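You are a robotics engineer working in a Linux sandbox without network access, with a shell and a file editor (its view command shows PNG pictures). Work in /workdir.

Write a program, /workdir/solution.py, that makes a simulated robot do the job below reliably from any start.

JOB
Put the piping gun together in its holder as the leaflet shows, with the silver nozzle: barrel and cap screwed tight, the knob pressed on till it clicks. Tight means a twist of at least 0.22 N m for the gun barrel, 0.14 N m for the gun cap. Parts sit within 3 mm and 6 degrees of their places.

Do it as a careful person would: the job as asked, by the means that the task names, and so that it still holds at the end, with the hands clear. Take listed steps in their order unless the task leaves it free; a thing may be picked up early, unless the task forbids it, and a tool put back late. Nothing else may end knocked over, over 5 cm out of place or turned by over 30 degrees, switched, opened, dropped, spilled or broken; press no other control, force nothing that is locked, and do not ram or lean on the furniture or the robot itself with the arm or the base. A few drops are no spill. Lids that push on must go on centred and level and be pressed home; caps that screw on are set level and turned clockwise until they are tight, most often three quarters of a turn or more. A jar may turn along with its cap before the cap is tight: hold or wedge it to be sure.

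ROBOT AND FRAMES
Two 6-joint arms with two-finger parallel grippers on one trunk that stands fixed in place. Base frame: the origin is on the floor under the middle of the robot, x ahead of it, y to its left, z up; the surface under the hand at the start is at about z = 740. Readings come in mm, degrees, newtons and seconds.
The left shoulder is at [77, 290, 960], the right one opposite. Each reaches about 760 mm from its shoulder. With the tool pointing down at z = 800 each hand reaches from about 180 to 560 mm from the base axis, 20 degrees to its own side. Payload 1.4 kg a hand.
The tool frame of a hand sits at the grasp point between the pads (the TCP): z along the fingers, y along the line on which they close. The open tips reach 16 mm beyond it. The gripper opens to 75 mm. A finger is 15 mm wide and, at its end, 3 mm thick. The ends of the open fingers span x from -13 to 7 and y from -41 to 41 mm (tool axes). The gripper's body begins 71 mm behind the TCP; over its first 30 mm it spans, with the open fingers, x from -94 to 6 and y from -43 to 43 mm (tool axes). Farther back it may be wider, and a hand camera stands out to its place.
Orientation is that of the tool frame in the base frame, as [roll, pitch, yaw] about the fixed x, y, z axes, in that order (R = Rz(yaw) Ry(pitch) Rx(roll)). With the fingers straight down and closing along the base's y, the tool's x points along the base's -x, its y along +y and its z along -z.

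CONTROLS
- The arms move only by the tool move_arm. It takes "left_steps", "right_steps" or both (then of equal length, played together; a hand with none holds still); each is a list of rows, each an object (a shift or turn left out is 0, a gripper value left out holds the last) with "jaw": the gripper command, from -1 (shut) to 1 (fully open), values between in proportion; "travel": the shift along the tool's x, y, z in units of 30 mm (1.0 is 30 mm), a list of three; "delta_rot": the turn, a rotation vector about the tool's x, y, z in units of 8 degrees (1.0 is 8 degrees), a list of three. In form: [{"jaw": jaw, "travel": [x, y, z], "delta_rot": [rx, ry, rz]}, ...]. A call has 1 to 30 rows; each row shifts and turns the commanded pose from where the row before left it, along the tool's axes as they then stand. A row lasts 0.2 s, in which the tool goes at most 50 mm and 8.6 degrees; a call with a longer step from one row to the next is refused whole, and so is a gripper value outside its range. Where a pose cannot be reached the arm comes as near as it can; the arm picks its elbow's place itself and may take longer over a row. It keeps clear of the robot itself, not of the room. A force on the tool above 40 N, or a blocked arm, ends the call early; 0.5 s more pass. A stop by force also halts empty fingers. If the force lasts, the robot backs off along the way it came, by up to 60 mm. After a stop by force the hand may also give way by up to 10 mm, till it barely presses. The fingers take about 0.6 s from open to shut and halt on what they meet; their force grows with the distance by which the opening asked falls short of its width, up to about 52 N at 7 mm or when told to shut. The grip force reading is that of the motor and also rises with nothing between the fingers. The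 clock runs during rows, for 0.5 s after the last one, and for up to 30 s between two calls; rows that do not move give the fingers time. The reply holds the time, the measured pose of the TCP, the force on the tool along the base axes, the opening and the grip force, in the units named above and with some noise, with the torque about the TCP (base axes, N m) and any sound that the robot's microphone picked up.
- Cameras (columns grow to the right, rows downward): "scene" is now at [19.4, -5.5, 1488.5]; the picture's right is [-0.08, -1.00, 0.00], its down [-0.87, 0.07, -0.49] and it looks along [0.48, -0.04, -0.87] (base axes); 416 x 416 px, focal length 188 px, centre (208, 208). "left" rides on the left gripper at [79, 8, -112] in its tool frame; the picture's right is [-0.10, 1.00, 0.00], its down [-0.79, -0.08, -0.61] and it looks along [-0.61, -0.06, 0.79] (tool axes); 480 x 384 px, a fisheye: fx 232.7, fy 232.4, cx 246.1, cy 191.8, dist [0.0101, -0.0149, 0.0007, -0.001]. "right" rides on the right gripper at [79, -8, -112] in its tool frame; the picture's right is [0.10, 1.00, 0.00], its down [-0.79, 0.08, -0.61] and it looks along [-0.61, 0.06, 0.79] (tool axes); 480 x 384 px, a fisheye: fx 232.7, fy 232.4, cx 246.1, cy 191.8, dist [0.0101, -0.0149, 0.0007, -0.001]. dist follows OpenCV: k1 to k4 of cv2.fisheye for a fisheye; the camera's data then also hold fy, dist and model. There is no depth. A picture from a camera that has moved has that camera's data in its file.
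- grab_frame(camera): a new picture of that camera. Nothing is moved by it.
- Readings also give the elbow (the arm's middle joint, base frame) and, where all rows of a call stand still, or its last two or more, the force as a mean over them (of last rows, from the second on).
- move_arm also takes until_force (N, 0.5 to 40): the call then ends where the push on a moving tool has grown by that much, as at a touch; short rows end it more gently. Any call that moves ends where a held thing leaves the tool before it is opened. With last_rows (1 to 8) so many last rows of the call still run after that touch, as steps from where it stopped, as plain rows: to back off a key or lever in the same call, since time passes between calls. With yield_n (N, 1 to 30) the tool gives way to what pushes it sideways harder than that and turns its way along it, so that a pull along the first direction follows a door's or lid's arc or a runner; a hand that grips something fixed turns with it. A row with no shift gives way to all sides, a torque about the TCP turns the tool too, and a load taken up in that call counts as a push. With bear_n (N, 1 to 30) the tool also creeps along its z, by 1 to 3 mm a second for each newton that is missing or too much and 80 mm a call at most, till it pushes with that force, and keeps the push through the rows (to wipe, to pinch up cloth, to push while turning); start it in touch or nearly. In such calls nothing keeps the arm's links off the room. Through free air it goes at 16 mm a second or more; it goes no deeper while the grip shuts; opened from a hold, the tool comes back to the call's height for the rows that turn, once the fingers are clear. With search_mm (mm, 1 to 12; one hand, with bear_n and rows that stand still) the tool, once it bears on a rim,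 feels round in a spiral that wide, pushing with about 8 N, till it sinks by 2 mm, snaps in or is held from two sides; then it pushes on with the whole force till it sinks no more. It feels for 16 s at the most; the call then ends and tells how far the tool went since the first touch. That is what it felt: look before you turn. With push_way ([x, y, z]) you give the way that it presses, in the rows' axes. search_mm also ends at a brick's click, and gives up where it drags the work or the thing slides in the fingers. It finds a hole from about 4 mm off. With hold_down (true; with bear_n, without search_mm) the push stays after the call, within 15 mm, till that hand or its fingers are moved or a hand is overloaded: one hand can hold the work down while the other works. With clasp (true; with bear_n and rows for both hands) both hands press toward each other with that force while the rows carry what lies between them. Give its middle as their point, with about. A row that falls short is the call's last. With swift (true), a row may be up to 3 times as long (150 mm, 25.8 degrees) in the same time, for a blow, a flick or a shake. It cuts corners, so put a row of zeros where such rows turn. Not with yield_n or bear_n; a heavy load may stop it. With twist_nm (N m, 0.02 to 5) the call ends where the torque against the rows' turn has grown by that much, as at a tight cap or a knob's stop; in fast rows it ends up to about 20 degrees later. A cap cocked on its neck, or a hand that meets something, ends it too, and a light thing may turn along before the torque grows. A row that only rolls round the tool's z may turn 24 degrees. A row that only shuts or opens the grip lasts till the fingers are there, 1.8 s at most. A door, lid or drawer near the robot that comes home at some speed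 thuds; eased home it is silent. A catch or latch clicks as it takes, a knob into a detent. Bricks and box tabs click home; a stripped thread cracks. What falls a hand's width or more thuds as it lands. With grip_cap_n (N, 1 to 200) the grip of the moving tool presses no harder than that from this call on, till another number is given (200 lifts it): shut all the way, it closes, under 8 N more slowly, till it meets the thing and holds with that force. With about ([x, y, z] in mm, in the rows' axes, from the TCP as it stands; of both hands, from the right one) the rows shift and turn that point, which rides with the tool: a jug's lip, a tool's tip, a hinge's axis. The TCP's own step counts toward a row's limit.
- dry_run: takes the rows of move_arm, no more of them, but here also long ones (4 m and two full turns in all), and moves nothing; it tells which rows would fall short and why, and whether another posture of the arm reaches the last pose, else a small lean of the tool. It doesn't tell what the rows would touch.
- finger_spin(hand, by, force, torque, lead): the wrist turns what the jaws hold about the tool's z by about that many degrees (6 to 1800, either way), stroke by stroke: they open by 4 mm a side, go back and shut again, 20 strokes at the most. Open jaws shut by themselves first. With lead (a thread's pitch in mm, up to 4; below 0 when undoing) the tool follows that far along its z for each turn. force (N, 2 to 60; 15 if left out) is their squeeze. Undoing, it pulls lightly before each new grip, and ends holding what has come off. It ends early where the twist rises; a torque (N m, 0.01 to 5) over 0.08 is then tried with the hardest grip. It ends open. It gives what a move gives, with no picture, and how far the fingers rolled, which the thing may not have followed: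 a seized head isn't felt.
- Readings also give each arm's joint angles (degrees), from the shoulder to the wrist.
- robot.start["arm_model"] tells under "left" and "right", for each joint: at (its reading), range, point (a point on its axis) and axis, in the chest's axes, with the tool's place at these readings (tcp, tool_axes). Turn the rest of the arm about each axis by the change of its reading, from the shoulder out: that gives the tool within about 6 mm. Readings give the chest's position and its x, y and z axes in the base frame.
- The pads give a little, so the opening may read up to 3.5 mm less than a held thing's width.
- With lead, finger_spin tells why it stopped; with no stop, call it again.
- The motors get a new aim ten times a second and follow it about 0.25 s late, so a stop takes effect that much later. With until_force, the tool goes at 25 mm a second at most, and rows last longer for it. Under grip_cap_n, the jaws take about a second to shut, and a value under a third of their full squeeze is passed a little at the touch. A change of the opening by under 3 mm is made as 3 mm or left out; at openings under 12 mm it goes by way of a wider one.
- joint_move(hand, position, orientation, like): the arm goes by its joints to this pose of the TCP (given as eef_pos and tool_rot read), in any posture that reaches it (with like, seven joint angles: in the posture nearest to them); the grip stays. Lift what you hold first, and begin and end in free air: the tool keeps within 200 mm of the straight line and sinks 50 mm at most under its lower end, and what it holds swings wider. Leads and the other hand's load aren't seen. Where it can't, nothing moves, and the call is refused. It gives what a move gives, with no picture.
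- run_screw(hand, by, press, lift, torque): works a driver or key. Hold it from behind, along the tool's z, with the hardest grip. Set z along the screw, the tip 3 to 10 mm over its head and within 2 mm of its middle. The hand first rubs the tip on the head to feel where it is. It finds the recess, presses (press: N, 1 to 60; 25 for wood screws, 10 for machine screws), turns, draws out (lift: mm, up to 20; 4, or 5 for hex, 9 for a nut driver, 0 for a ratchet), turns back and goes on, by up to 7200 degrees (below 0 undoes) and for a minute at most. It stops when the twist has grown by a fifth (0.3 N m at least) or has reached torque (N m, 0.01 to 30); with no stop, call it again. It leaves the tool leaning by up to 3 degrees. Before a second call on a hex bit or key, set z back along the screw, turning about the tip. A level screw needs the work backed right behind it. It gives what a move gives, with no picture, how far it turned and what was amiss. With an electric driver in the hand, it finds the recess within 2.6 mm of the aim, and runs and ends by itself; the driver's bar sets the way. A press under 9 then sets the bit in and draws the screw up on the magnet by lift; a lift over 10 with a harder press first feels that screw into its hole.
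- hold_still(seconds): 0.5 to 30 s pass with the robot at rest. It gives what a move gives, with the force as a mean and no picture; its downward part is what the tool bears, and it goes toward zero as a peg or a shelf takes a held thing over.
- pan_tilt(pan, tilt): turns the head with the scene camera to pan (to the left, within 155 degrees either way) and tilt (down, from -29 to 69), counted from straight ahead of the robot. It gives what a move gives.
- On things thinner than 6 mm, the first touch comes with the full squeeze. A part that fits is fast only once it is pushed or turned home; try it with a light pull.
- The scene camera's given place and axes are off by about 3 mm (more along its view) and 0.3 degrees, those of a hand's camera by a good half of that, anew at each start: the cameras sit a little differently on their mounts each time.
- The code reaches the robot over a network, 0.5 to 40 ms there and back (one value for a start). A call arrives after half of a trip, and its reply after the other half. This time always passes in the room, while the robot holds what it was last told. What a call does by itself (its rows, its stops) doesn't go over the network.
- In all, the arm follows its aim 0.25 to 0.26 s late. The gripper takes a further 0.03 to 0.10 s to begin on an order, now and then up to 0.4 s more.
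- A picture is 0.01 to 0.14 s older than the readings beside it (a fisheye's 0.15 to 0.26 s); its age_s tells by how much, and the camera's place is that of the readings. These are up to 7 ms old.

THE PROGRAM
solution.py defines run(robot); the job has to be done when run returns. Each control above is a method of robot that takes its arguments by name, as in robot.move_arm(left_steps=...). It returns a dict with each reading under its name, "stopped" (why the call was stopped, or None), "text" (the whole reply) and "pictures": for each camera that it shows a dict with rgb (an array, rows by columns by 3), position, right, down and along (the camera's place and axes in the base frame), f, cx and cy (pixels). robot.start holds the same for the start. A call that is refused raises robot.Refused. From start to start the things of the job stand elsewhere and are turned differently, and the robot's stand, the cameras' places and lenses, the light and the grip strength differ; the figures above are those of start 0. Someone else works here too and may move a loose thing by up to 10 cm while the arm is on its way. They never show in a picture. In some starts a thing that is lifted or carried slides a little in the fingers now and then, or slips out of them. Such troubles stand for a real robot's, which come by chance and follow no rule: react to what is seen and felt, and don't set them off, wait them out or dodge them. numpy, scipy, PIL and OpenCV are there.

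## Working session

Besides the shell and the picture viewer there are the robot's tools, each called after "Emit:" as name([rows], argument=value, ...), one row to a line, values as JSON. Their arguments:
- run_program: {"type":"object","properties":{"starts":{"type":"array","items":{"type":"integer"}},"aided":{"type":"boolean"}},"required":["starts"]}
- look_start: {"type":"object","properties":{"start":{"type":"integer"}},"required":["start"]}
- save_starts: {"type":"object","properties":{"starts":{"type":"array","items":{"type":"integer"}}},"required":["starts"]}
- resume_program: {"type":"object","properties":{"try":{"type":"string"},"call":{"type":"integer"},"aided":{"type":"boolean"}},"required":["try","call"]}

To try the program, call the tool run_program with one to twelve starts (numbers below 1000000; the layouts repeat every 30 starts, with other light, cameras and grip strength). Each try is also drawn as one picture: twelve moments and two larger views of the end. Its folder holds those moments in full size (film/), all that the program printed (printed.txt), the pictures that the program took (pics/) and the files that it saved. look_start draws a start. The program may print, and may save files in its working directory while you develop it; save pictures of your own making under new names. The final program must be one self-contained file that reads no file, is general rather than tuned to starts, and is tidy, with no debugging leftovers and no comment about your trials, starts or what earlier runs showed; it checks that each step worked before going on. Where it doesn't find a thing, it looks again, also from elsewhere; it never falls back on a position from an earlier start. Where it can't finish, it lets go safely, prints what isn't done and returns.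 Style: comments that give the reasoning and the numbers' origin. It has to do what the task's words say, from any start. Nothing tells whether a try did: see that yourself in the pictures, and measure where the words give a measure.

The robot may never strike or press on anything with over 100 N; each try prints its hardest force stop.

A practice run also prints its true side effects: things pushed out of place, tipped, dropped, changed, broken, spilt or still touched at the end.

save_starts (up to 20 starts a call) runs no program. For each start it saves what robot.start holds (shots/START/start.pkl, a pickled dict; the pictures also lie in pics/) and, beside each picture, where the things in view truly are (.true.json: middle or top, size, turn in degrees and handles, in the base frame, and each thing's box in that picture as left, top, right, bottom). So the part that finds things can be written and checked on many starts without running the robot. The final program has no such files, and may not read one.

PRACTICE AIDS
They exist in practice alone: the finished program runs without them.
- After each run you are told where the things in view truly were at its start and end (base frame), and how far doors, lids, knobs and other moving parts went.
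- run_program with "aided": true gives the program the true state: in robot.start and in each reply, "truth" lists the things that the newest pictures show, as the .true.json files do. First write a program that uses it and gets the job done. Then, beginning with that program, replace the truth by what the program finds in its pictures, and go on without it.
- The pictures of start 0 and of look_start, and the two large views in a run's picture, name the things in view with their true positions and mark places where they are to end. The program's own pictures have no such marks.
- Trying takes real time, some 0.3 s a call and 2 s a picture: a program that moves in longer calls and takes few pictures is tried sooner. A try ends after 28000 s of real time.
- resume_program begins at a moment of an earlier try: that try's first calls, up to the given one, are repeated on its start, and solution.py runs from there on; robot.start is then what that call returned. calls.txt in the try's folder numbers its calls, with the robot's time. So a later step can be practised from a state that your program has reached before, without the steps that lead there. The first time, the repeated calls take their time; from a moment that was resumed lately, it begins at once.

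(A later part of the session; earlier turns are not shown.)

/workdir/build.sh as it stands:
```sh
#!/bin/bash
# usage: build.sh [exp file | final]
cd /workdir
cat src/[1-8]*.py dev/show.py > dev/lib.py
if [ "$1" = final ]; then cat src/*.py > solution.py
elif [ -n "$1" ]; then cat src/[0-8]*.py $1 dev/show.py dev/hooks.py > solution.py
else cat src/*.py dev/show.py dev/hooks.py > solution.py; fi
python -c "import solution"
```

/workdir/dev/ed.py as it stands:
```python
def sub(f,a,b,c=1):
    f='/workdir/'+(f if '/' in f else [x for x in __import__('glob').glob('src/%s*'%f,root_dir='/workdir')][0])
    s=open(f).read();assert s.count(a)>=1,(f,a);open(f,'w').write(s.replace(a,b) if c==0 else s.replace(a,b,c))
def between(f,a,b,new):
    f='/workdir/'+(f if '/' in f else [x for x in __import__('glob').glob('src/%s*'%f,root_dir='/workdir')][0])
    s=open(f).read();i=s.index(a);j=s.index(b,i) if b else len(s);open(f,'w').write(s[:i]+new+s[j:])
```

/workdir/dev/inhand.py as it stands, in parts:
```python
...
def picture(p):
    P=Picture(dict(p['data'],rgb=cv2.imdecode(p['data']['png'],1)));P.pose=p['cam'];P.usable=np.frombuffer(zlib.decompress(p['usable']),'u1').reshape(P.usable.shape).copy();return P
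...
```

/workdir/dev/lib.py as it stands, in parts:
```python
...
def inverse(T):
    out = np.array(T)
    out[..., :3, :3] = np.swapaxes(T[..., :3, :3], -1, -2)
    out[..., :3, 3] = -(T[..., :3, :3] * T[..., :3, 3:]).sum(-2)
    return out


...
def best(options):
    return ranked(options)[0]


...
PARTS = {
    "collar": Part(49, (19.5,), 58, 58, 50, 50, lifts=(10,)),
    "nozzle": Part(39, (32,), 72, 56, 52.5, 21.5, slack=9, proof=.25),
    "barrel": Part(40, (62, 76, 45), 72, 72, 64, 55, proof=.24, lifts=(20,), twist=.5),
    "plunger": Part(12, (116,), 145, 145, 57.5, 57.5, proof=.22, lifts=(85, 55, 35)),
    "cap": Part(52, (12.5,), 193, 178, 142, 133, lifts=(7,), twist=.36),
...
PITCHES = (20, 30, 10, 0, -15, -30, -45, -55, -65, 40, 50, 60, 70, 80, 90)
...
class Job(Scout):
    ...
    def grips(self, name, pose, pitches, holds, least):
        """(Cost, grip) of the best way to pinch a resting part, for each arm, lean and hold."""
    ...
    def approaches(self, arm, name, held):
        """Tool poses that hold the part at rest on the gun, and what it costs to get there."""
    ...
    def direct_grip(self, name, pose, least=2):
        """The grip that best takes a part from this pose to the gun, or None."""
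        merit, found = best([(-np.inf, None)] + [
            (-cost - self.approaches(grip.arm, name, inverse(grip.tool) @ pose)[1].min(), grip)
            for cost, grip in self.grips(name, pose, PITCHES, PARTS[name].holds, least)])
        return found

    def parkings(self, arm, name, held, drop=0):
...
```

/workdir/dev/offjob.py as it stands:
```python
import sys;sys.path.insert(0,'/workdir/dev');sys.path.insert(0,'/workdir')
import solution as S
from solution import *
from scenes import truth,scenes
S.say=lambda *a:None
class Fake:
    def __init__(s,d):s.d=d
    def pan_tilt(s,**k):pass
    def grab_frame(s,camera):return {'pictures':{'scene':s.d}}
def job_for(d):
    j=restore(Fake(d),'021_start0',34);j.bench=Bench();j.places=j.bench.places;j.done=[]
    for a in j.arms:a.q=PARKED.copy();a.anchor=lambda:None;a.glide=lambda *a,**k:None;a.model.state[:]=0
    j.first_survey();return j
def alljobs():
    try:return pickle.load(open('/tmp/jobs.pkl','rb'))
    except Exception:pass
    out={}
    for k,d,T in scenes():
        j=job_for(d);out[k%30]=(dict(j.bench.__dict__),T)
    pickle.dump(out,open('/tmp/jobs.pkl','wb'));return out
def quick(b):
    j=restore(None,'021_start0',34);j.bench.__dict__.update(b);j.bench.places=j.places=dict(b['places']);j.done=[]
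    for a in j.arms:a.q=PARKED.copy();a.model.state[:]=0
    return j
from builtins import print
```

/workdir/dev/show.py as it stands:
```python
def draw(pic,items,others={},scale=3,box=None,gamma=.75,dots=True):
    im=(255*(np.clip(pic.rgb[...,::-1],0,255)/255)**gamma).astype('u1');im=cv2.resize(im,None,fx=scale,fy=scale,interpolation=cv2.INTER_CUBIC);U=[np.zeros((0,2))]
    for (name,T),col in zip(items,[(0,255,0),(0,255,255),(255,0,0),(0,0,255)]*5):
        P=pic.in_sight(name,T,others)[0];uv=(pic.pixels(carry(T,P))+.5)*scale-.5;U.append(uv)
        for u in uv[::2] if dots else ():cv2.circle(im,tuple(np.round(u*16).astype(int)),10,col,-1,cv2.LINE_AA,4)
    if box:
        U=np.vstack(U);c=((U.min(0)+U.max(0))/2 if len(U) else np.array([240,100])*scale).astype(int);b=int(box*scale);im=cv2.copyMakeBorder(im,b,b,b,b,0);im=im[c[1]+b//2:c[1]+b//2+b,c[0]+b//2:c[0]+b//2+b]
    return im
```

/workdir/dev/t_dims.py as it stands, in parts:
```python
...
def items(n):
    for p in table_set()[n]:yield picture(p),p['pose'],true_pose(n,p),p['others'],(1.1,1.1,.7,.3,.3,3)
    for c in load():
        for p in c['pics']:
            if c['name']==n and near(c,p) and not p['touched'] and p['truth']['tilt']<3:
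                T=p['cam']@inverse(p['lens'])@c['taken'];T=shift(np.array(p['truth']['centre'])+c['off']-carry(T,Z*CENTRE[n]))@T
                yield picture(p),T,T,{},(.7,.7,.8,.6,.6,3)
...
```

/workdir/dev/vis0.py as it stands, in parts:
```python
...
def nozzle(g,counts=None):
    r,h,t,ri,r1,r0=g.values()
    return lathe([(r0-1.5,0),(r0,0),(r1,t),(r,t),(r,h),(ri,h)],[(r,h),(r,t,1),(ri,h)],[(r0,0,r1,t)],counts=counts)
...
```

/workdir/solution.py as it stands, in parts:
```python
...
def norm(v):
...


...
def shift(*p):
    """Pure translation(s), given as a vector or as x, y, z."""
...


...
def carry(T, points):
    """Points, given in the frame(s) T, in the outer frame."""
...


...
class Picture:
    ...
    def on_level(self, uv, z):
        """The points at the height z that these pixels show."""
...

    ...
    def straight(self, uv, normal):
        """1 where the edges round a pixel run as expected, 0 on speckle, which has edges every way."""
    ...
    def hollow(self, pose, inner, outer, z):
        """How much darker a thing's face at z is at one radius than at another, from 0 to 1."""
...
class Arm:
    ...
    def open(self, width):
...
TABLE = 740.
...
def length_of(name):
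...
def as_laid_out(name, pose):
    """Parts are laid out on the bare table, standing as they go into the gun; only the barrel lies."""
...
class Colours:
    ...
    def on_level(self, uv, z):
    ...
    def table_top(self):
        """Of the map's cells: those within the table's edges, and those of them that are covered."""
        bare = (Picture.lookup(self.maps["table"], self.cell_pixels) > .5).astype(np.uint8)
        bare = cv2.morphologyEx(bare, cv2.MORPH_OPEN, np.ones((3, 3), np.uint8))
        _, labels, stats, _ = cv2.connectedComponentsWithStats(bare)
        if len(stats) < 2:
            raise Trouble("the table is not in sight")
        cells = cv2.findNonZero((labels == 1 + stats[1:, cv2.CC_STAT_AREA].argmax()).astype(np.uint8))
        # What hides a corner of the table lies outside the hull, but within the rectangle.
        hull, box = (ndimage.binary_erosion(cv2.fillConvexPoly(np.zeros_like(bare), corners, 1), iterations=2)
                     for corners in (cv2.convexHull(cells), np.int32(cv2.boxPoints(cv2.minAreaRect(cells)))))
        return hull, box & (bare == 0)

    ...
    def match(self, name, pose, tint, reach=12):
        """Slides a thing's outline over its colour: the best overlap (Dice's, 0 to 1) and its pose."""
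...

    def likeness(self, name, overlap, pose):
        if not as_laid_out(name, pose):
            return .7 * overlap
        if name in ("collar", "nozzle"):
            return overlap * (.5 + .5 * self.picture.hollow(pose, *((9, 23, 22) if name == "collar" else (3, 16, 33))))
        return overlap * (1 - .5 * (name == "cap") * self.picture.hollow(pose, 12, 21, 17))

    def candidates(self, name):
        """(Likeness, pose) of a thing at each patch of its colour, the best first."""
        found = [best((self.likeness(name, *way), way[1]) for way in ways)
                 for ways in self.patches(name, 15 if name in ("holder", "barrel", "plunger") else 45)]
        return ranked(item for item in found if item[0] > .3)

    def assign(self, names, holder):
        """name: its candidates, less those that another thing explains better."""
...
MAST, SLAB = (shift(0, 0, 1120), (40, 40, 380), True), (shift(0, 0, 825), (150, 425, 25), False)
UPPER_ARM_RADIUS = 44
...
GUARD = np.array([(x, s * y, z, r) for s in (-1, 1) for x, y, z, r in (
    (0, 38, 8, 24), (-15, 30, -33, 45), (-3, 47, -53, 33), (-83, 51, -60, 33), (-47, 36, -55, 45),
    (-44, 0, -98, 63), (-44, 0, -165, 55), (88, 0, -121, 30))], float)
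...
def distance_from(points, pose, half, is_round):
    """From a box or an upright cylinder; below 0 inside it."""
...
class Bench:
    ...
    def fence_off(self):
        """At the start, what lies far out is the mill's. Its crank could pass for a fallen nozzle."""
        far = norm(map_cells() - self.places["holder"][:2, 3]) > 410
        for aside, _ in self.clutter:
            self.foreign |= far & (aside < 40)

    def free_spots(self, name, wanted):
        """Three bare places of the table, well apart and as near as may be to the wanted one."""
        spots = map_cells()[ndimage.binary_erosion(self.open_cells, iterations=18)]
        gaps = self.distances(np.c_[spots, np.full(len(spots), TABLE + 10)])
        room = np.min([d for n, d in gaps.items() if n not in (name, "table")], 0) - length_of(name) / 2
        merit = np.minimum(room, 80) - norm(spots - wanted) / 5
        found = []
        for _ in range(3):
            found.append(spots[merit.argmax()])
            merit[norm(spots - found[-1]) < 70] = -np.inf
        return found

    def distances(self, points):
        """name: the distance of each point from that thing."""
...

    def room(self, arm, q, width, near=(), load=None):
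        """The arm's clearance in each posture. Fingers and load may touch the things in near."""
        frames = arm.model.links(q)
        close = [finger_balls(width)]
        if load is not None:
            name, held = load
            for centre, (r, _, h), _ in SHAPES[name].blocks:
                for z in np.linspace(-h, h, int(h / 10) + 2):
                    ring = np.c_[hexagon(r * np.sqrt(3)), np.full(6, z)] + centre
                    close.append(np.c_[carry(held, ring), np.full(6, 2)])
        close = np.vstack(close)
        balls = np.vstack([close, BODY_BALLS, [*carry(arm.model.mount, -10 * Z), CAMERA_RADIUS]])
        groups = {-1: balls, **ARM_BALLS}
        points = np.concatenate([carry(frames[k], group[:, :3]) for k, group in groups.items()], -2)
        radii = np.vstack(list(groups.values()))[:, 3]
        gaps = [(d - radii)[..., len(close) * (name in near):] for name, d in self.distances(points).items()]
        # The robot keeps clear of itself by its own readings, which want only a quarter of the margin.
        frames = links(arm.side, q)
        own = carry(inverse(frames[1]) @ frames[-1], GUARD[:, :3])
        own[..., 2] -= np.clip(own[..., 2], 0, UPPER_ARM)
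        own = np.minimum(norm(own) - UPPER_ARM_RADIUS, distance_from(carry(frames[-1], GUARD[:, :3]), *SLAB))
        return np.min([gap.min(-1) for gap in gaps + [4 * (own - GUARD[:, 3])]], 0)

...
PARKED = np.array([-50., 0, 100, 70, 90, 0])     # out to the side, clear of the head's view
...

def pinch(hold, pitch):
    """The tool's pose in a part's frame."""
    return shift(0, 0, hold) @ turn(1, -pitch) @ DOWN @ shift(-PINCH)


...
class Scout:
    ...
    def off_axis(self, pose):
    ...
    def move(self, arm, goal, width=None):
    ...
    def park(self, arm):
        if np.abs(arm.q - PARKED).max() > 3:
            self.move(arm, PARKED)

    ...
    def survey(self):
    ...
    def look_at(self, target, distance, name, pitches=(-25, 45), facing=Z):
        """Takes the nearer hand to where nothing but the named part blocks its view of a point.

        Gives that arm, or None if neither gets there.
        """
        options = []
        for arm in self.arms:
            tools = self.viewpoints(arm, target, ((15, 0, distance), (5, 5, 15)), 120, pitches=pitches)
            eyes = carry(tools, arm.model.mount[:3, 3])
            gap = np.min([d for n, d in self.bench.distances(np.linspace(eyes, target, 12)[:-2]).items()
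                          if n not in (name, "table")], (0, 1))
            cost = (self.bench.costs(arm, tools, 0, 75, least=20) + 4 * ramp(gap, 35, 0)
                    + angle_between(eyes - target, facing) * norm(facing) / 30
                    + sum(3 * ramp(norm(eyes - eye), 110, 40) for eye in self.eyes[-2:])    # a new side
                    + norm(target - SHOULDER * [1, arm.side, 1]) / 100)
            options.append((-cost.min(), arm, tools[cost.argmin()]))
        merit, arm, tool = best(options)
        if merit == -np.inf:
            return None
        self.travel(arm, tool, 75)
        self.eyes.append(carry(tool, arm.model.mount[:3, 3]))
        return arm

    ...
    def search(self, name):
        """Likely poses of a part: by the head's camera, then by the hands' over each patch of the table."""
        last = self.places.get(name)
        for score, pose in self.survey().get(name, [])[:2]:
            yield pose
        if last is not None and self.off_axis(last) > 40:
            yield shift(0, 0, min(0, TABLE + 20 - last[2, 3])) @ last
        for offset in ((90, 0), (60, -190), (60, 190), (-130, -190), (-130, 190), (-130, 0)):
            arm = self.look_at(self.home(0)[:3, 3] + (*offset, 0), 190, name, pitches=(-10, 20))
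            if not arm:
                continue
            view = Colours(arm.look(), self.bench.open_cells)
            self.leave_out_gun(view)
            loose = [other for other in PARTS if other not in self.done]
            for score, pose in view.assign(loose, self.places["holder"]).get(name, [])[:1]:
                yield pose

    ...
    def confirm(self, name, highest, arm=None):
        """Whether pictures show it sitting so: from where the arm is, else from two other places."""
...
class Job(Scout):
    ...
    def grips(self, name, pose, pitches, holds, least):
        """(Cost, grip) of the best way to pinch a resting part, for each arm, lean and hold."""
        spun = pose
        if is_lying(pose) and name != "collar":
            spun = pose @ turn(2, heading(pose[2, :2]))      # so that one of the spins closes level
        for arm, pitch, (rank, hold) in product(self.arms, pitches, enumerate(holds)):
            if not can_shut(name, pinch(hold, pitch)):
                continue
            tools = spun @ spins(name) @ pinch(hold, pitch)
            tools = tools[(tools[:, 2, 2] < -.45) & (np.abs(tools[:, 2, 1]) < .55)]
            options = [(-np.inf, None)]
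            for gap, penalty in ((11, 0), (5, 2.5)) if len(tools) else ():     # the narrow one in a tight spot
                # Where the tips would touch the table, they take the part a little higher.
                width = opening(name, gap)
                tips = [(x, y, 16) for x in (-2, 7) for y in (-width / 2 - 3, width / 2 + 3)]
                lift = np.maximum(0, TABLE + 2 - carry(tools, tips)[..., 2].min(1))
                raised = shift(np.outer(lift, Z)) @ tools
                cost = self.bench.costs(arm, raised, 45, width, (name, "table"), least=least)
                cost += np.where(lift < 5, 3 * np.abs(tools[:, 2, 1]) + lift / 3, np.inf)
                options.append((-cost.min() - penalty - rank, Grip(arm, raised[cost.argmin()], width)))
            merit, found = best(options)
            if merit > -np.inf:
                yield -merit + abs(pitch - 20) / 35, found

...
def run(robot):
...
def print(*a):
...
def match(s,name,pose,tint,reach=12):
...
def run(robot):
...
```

Emit:
resume_program(try="032_start153", call=240, aided=true)

```text
start 153: the program ran to its end; ended at 661 s after 234 calls; force stops 0; side effects: none; picture: runs/033_start153/film.png
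truly, at the start (base frame, mm): gun collar middle [289.0, 327.0, 752.0], turned -89.0 degrees; round nozzle middle [257.0, -18.0, 757.0], turned -74.0 degrees; gun plunger middle [463.0, -245.0, 807.0], turned 172.0 degrees; dose sleeve middle [222.0, -92.0, 751.0], turned 59.0 degrees; gun barrel middle [529.0, 105.0, 760.0], turned 64.0 degrees; gun cap middle [402.0, -128.0, 749.0], turned -121.0 degrees; gun knob middle [280.0, 187.0, 752.0], turned 20.0 degrees; star nozzle middle [375.0, 204.0, 762.0], turned -90.0 degrees; nozzle block middle [375.0, 240.0, 750.0], turned -90.0 degrees; mill crank middle [290.0, 540.0, 749.0], turned 0.0 degrees; long shaft roller middle [403.0, 582.0, 770.0], turned 16.0 degrees; thumb nut middle [280.0, 625.0, 748.0], turned -90.0 degrees; roller rest middle [445.0, 605.0, 747.0], turned -90.0 degrees
truly, at the end (base frame, mm): gun collar middle [385.0, 50.0, 802.0], turned -151.0 degrees; gun plunger middle [355.0, -244.0, 807.0], turned 172.0 degrees; dose sleeve middle [222.0, -92.0, 751.0], turned 59.0 degrees; gun barrel middle [385.0, 50.0, 840.0], turned -140.0 degrees; gun cap middle [402.0, -128.0, 749.0], turned -121.0 degrees; gun knob middle [280.0, 187.0, 752.0], turned 20.0 degrees; mill crank middle [290.0, 540.0, 749.0], turned 0.0 degrees; thumb nut middle [280.0, 625.0, 748.0], turned -90.0 degrees; long shaft roller middle [403.0, 582.0, 770.0], turned 16.0 degrees; thumb nut middle [280.0, 685.0, 748.0], turned -90.0 degrees; roller rest middle [445.0, 605.0, 747.0], turned -90.0 degrees; short shaft roller middle [487.0, 605.0, 770.0], turned 1.0 degrees; nozzle block middle [375.0, 240.0, 750.0], turned -90.0 degrees; star nozzle middle [375.0, 204.0, 763.0], turned -89.0 degrees
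```

```bash
cd /workdir; grep -v "^\[[0-9 ]*\]    \|twist" runs/033_start153/dbg.txt | cut -c1-170 | head -90
```

```text
[240 0] > add barrel
[240 0] SNAP 
[240 0] > find barrel
[240 0] > survey
[244 371] > inspect barrel
[247 378]   around 0.58 overlap 0.98
[247 378]   recognise barrel [438.9 223.3 776.9] tilt 64 head -160 truth [431.0, 220.0, 778.0] yaw -143.0 tilt 63
[250 385]   around 0.54 overlap 0.97
[250 385]   recognise barrel [439.2 222.9 778.1] tilt 63 head -160 truth [431.0, 220.0, 778.0] yaw -143.0 tilt 63
[250 385] < inspect True
[250 385] > pick barrel
[253 394]   fit barrel 0.80 d [-0.14 -2.27 -3.79 -1.51  0.06  0.75] mid [438.1 225.1 776.6] tilt 63.5 [431.0, 220.0, 778.0] yaw -143.0 tilt 63
[256 396]   fit barrel 0.66 d [-1.59 -1.24 -1.57 -0.42  0.73  0.19] mid [441.5 226.5 776.8] tilt 64.3 [431.0, 220.0, 778.0] yaw -143.0 tilt 63
[265 406]   fit barrel 0.50 d [-0.1   2.1   1.86  2.09  0.29  0.  ] mid [435.9 226.9 815.1] tilt 63.9 [426.0, 223.0, 815.0] yaw -144.0 tilt 63
[265 406]   fit barrel 0.50 d [-0.1   2.1   1.86  2.09  0.29  0.  ] mid [435.9 226.9 815.1] tilt 63.9 [426.0, 223.0, 815.0] yaw -144.0 tilt 63
[265 406]   load barrel moved [ 0.7  0.1 -1.7  2.  -0.2  0.6] 
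[265 406] > put_on left
[269 412]   fit holder 0.83 d [-0.86  0.05  0.09  0.04  0.01  0.02] mid [392.7  52.9 768.9] tilt 0.0 
[269 412]   fit barrel 0.27 d [ 2.51  2.47  6.1   2.17 -1.41 -0.03] mid [395.8  52.9 876.2] tilt 1.5 [386.0, 50.0, 875.0] yaw -128.0 tilt 5
[269 412]   fit barrel 0.28 d [ 1.21 -3.93  4.99 -1.94 -0.85 -0.02] mid [394.4  55.9 875.2] tilt 3.8 [386.0, 50.0, 875.0] yaw -128.0 tilt 5
[269 412]   load barrel moved [0. 0. 0. 0. 0. 0.] 
[272 414]   fit holder 0.82 d [-0.28  0.29  0.21  0.02 -0.04  0.02] mid [393.2  53.2 769.1] tilt 0.0 
[272 414]   fit barrel 0.30 d [ 1.63  4.08  6.71  3.57 -0.5  -0.01] mid [395.4  53.  871.8] tilt 1.9 [385.0, 50.0, 869.0] yaw -128.0 tilt 5
[272 414]   fit barrel 0.27 d [ 1.26 -3.54  4.3  -1.7  -1.21 -0.03] mid [393.9  56.3 869.5] tilt 3.6 [385.0, 50.0, 869.0] yaw -128.0 tilt 5
[272 414]   load barrel moved [ 2.2 -0.6 -4.3  1.4  0.8  0.4] SLID
[275 416]   fit holder 0.84 d [-0.31  0.09  0.29  0.03 -0.    0.03] mid [393.2  52.9 769.1] tilt 0.0 
[275 416]   fit barrel 0.31 d [ 1.25  4.23  4.39  3.64 -1.25 -0.03] mid [395.6  55.7 863.3] tilt 0.9 [385.0, 52.0, 863.0] yaw -128.0 tilt 5
[275 416]   fit barrel 0.29 d [ 0.8  -1.62  4.15 -0.23 -0.94 -0.02] mid [393.9  58.  863.3] tilt 3.3 [385.0, 52.0, 863.0] yaw -128.0 tilt 5
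[275 416]   load barrel moved [-1.7 -0.   2.   0.   0.7  0. ] SLID
[286 424]   sink barrel left gap 6.83 away -0.29 side 1.03 pitch 14 Fz 8.20
[286 424] > rub 2.50
[294 434]   sink barrel left gap 7.03 away 1.33 side 0.86 pitch 15 Fz 6.40
[294 434] > rub 5
[303 445]   sink barrel left gap 6.71 away 1.42 side 0.79 pitch 15 Fz 7.30
[308 448]   fit holder 0.85 d [-0.97  0.1   0.24 -0.    0.06 -0.02] mid [392.6  53.  769.1] tilt 0.1 
[308 448]   fit barrel 0.31 d [ 1.72  3.86  4.45  3.34 -1.69 -0.05] mid [396.   53.9 866. ] tilt 0.4 [385.0, 51.0, 866.0] yaw -127.0 tilt 4
[308 448]   fit barrel 0.27 d [ 0.83 -2.79  3.89 -1.22 -1.2  -0.03] mid [394.3  56.6 865.7] tilt 4.3 [385.0, 51.0, 866.0] yaw -127.0 tilt 4
[308 448]   load barrel moved [ 0.   0.1 -0.1 -0.3  0.4 -0.1] 
[320 458]   sink barrel left gap 7.22 away 0.09 side -0.06 pitch 14 Fz 4.80
[320 458] > rub 2.50
[328 467]   sink barrel left gap 6.96 away 0.94 side 0.57 pitch 14 Fz 5.90
[328 467] > rub 5
[339 479]   sink barrel left gap -1.16 away 2.51 side 0.42 pitch 12 Fz 7.10
[339 479] > let_go left
[342 483] > confirm barrel 68 left
[344 484]   fit holder 0.80 d [-0.42 -0.24  0.22 -0.05  0.07  0.01] mid [393.2  52.6 769.1] tilt 0.1 
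[344 484]   fit barrel 0.44 d [-1.42 -0.64  0.8  -0.74  0.9  -0.  ] mid [392.8  52.8 847.8] tilt 1.2 [385.0, 50.0, 849.0] yaw -127.0 tilt 0
[344 484] < confirm True
[344 484] > fasten barrel
[347 490]   fit holder 0.70 d [ 0.68  0.15 -0.21  0.01 -0.07  0.05] mid [394.2  53.  768.6] tilt 0.1 
[349 494] > stroke left barrel 180.00 15 18 0.12
[364 510] < stroke 180.00 -0.02
[365 516] > stroke left barrel 180.00 15 18 0.12
[381 533] < stroke 180.00 -0.07
[382 538] > stroke left barrel 180.00 15 18 0.12
[398 556] < stroke 180.00 -0.06
[399 562] > stroke left barrel 180.00 15 18 0.12
[415 579] < stroke 180.00 -0.06
[416 584] > stroke left barrel 180.00 15 18 0.12
[433 603] < stroke 180.00 -0.05
[434 608] > stroke left barrel 180.00 15 18 0.12
[450 626] < stroke 180.00 -0.08
[451 631] > stroke left barrel 180.00 15 18 0.12
[457 639] < stroke 15 0.13
[458 640] > stroke left barrel 50 2 45 0.50
[469 650] < stroke 10 0.54
[471 655] > confirm barrel 57.50 left
[473 656]   fit holder 0.68 d [ 0.99  0.56 -0.16  0.05 -0.1   0.08] mid [394.5  53.4 768.7] tilt 0.1 
[473 656]   fit barrel 0.41 d [-0.87  0.35 -0.45  0.35  0.66 -0.  ] mid [393.2  52.9 839.5] tilt 0.7 [385.0, 50.0, 840.0] yaw -140.0 tilt 0
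[473 656] < confirm True
[473 656] PRINT The barrel is in place.
[474 661] cpu 11.89
```

View /workdir/runs/033_start153/film.png

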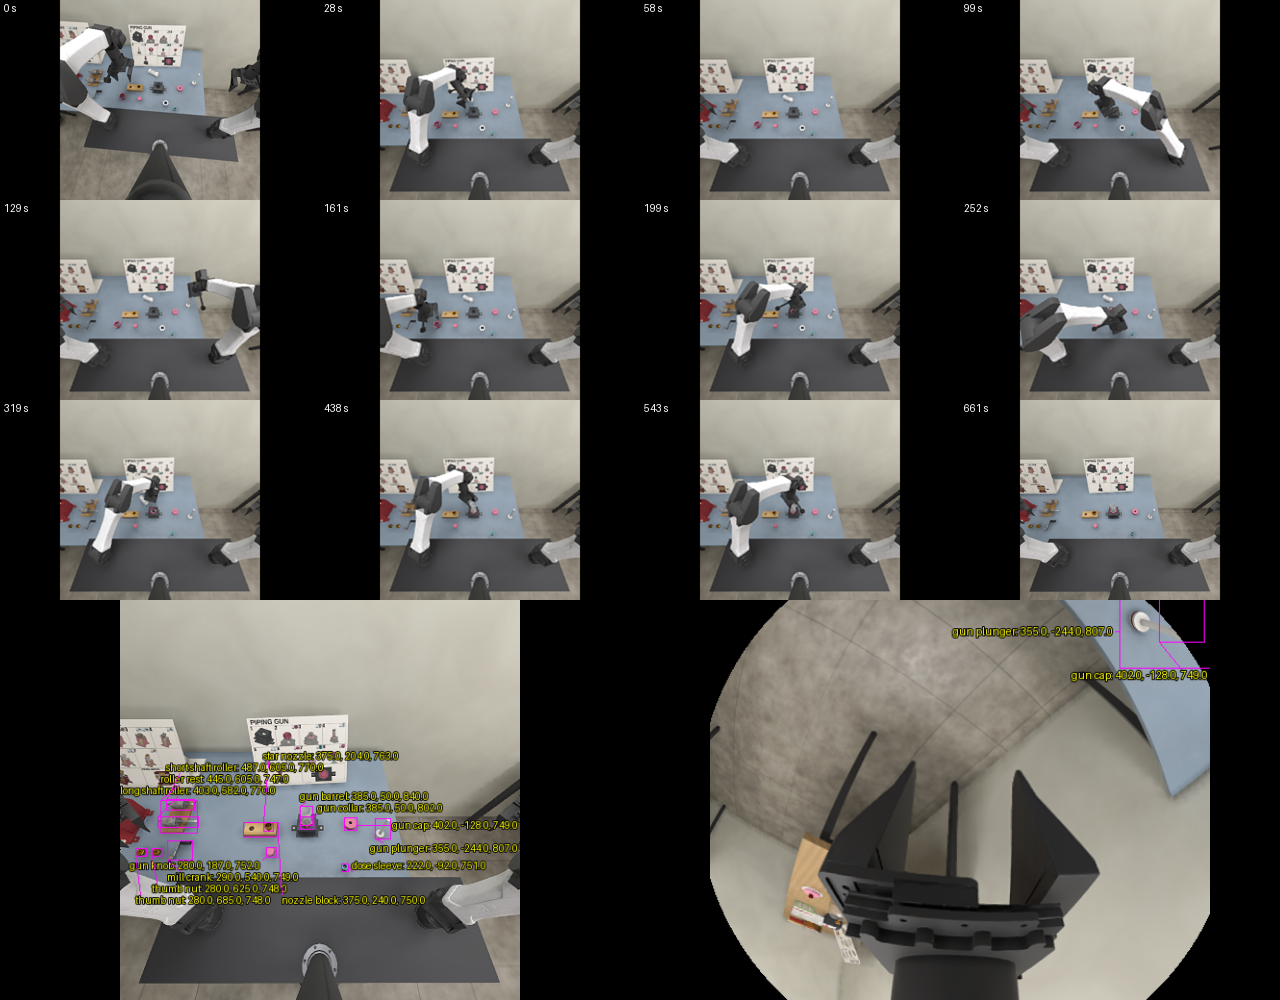

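```bash
cd /workdir; awk 'length>108 {print FILENAME":"FNR": "length}' src/*.py | tr '\n' ' '; echo; awk 'length>100' src/*.py | wc -l;  awk 'length>104' src/*.py | wc -l; awk 'length>108' src/*.py; cat dev/ed.py
```

```text
src/40_camera.py:160: 109 src/60_survey.py:139: 110 src/60_survey.py:140: 109 src/60_survey.py:187: 109 src/60_survey.py:194: 119 src/70_bench.py:103: 109 src/70_bench.py:108: 109 src/80_job.py:361: 111 src/80_job.py:414: 111 src/80_job.py:500: 113 src/80_job.py:642: 109 src/80_job.py:741: 116 
97
43
        found = weight * (np.abs(offset - J @ x) < .8) * self.straight(uv + normal * offset[:, None], normal)
        hull, box = (ndimage.binary_erosion(cv2.fillConvexPoly(np.zeros_like(bare), corners, 1), iterations=2)
                     for corners in (cv2.convexHull(cells), np.int32(cv2.boxPoints(cv2.minAreaRect(cells)))))
            yield [self.match(name, shift(self.on_level(np.array([u[k], v[k]]), bulk[2]) - bulk) @ way, tint)
            return overlap * (.5 + .5 * self.picture.hollow(pose, *((9, 23, 22) if name == "collar" else (3, 16, 33))))
        gaps = [(d - radii)[..., len(close) * (name in near):] for name, d in self.distances(points).items()]
        own = np.minimum(norm(own) - UPPER_ARM_RADIUS, distance_from(carry(frames[-1], GUARD[:, :3]), *SLAB))
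        fit = max((picture.fit(name, tool @ arm.taken, doubt, {}, start) for start in (tool @ arm.held, slid)),
            for gap, penalty in ((11, 0), (5, 2.5)) if len(tools) else ():     # the narrow one in a tight spot
            gaps = np.min([d for n, d in self.bench.distances(slid).items() if n not in (name, "table")], (0, 2))
                        merit = run.sum() - pitch / 6 - above[run].min() + (np.abs(arm.q - PARKED).max() > 3)
        if arm or name not in self.places or self.off_axis(self.places[name]) > 40 or not self.confirm(name, loose):
def sub(f,a,b,c=1):
    f='/workdir/'+(f if '/' in f else [x for x in __import__('glob').glob('src/%s*'%f,root_dir='/workdir')][0])
    s=open(f).read();assert s.count(a)>=1,(f,a);open(f,'w').write(s.replace(a,b) if c==0 else s.replace(a,b,c))
def between(f,a,b,new):
    f='/workdir/'+(f if '/' in f else [x for x in __import__('glob').glob('src/%s*'%f,root_dir='/workdir')][0])
    s=open(f).read();i=s.index(a);j=s.index(b,i) if b else len(s);open(f,'w').write(s[:i]+new+s[j:])
```

```bash
cd /workdir; PYTHONPATH=dev python - <<'E'
from ed import *
sub('40','''        found = weight * (np.abs(offset - J @ x) < .8) * self.straight(uv + normal * offset[:, None], normal)
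''','''        found = weight * (np.abs(offset - J @ x) < .8)
        found *= self.straight(uv + normal * offset[:, None], normal)
''')
between('60','''        hull, box = (ndimage''','''        return hull, box &''','''        shapes = cv2.convexHull(cells), np.int32(cv2.boxPoints(cv2.minAreaRect(cells)))
        hull, box = (ndimage.binary_erosion(cv2.fillConvexPoly(0 * bare, corners, 1), iterations=2)
                     for corners in shapes)
''')
sub('60','''            yield [self.match(name, shift(self.on_level(np.array([u[k], v[k]]), bulk[2]) - bulk) @ way, tint)
                   for way, bulk in ways]
''','''            pixel = np.array([u[k], v[k]])
            yield [self.match(name, shift(self.on_level(pixel, bulk[2]) - bulk) @ way, tint)
                   for way, bulk in ways]
''')
between('60','''    def likeness(''','''    def candidates(''','''    def likeness(self, name, overlap, pose):
        """From above the collar and the nozzle are dark inside, and the cap, as pink and wide, is not."""
        if not as_laid_out(name, pose):
            return .7 * overlap
        if name == "cap":
            return overlap * (1 - .5 * self.picture.hollow(pose, 12, 21, 17))
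        mouth = {"collar": (9, 23, 22), "nozzle": (3, 16, 33)}.get(name)
        return overlap * (.5 + .5 * self.picture.hollow(pose, *mouth)) if mouth else overlap

''')
sub('70','''        gaps = [(d - radii)[..., len(close) * (name in near):] for name, d in self.distances(points).items()]
''','''        gaps = [(distance - radii)[..., len(close) if name in near else 0:]
                for name, distance in self.distances(points).items()]
''')
sub('70','''        own = np.minimum(norm(own) - UPPER_ARM_RADIUS, distance_from(carry(frames[-1], GUARD[:, :3]), *SLAB))
''','''        own = np.minimum(norm(own) - UPPER_ARM_RADIUS,
                         distance_from(carry(frames[-1], GUARD[:, :3]), *SLAB))
''')
sub('70','"""At the start, what lies far out is the mill\'s. Its crank could pass for a fallen nozzle."""','"""What lies far out to begin with is the mill\'s, whose crank could pass for a fallen nozzle."""')
sub('70','''    def room(self, arm, q''','''    def gaps(self, points, name):
        """The distance of each point from all that stands on the table but the named part."""
        return np.min([d for n, d in self.distances(points).items() if n not in (name, "table")], 0)

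    def room(self, arm, q''')
sub('70','''        gaps = self.distances(np.c_[spots, np.full(len(spots), TABLE + 10)])
        room = np.min([d for n, d in gaps.items() if n not in (name, "table")], 0) - length_of(name) / 2
''','''        room = self.gaps(np.c_[spots, np.full(len(spots), TABLE + 10)], name) - length_of(name) / 2
''')
sub('80','''            gap = np.min([d for n, d in self.bench.distances(np.linspace(eyes, target, 12)[:-2]).items()
                          if n not in (name, "table")], (0, 1))
''','''            gap = self.bench.gaps(np.linspace(eyes, target, 12)[:-2], name).min(0)
''')
sub('80','''            gaps = np.min([d for n, d in self.bench.distances(slid).items() if n not in (name, "table")], (0, 2))
''','''            gaps = self.bench.gaps(slid, name).min(1)
''')
sub('80','''        fit = max((picture.fit(name, tool @ arm.taken, doubt, {}, start) for start in (tool @ arm.held, slid)),
                  key=lambda fit: fit.score)
''','''        fits = [picture.fit(name, tool @ arm.taken, doubt, {}, start) for start in (tool @ arm.held, slid)]
        fit = max(fits, key=lambda fit: fit.score)
''')
sub('80','''            options = [(-np.inf, None)]
            for gap, penalty in ((11, 0), (5, 2.5)) if len(tools) else ():     # the narrow one in a tight spot
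''','''            if not len(tools):
                continue
            options = []
            for gap, penalty in ((11, 0), (5, 2.5)):         # the narrow opening is for a tight spot
''')
sub('80','''                        merit = run.sum() - pitch / 6 - above[run].min() + (np.abs(arm.q - PARKED).max() > 3)
''','''                        merit = run.sum() - pitch / 6 - above[run].min() - is_parked(arm)
''')
sub('80','''        if np.abs(arm.q - PARKED).max() > 3:
            self.move(arm, PARKED)''','''        if not is_parked(arm):
            self.move(arm, PARKED)''')
sub('80','''            if np.abs(arm.q - PARKED).max() > 3:
                arm.mishaps''','''            if not is_parked(arm):
                arm.mishaps''')
sub('80','''def pinch(hold, pitch):''','''def is_parked(arm):
    return np.abs(arm.q - PARKED).max() <= 3


def pinch(hold, pitch):''')
sub('80','''        if arm or name not in self.places or self.off_axis(self.places[name]) > 40 or not self.confirm(name, loose):
''','''        near_gun = not arm and name in self.places and self.off_axis(self.places[name]) < 40
        if not (near_gun and self.confirm(name, loose)):     # an earlier attempt may have left it there
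''')
sub('80','for score, pose in self.survey()','for _, pose in self.survey()')
sub('80','for score, pose in view.assign(loose','for _, pose in view.assign(loose')
E
./build.sh final; python - <<'E'
import ast,re,collections
s=open('/workdir/solution.py').read();t=ast.parse(s)
names=collections.Counter(re.findall(r'[A-Za-z_]\w*',s))
defs=[n.name for n in ast.walk(t) if isinstance(n,(ast.FunctionDef,ast.ClassDef))]+[x.id for n in t.body if isinstance(n,ast.Assign) for tg in n.targets for x in ast.walk(tg) if isinstance(x,ast.Name)]
print([d for d in defs if names[d]<2])
for f in ast.walk(t):
    if isinstance(f,ast.FunctionDef):
        st={n.id for n in ast.walk(f) if isinstance(n,ast.Name) and isinstance(n.ctx,ast.Store)}|{a.arg for a in f.args.args}
        ld={n.id for n in ast.walk(f) if isinstance(n,ast.Name) and isinstance(n.ctx,ast.Load)}
        u=st-ld-{'_','self'}
        if u:print(f.name,u)
print(max(map(len,s.split('\n'))),len(s.split('\n')))
E
```

```text
[]
direct_grip {'merit'}
108 1998
```

```bash
cd /workdir; PYTHONPATH=dev python - <<'E'
from ed import *
sub('80','''        merit, found = best([(-np.inf, None)] + [
            (-cost - self.approaches(grip.arm, name, inverse(grip.tool) @ pose)[1].min(), grip)
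            for cost, grip in self.grips(name, pose, PITCHES, PARTS[name].holds, least)])
        return found
''','''        options = [(-cost - self.approaches(grip.arm, name, inverse(grip.tool) @ pose)[1].min(), grip)
                   for cost, grip in self.grips(name, pose, PITCHES, PARTS[name].holds, least)]
        return best([(-np.inf, None)] + options)[1]
''')
E
./build.sh; cd dev; timeout 400 python t_feas.py | tail -8
```

```text
22 cL20 nL20 bR80n bL65 pR30 cR20 sR20 kR20
23 cL20 nL20 bR65 bL60 pR20 cR20 sR20 kR20
24 cL20 nL20 bR60 bR70 pL30 cL30 sL20 kL40
25 cR30 nL20 bL80 bL45 pR30 cR30 sR40 kL15
26 cL40 nL20 bL60 bR45 pR30 cR20 sR20 kR20
27 cL30 nR20 bL60 bR70 pR30 cR20 sR30 kR20
28 cR20 nL20 bL60 bR45 pR20 cR30 sR20 kR20
29 cL0 nL20 bL60 bL70 pL20 cL20 sL40 kL30
```

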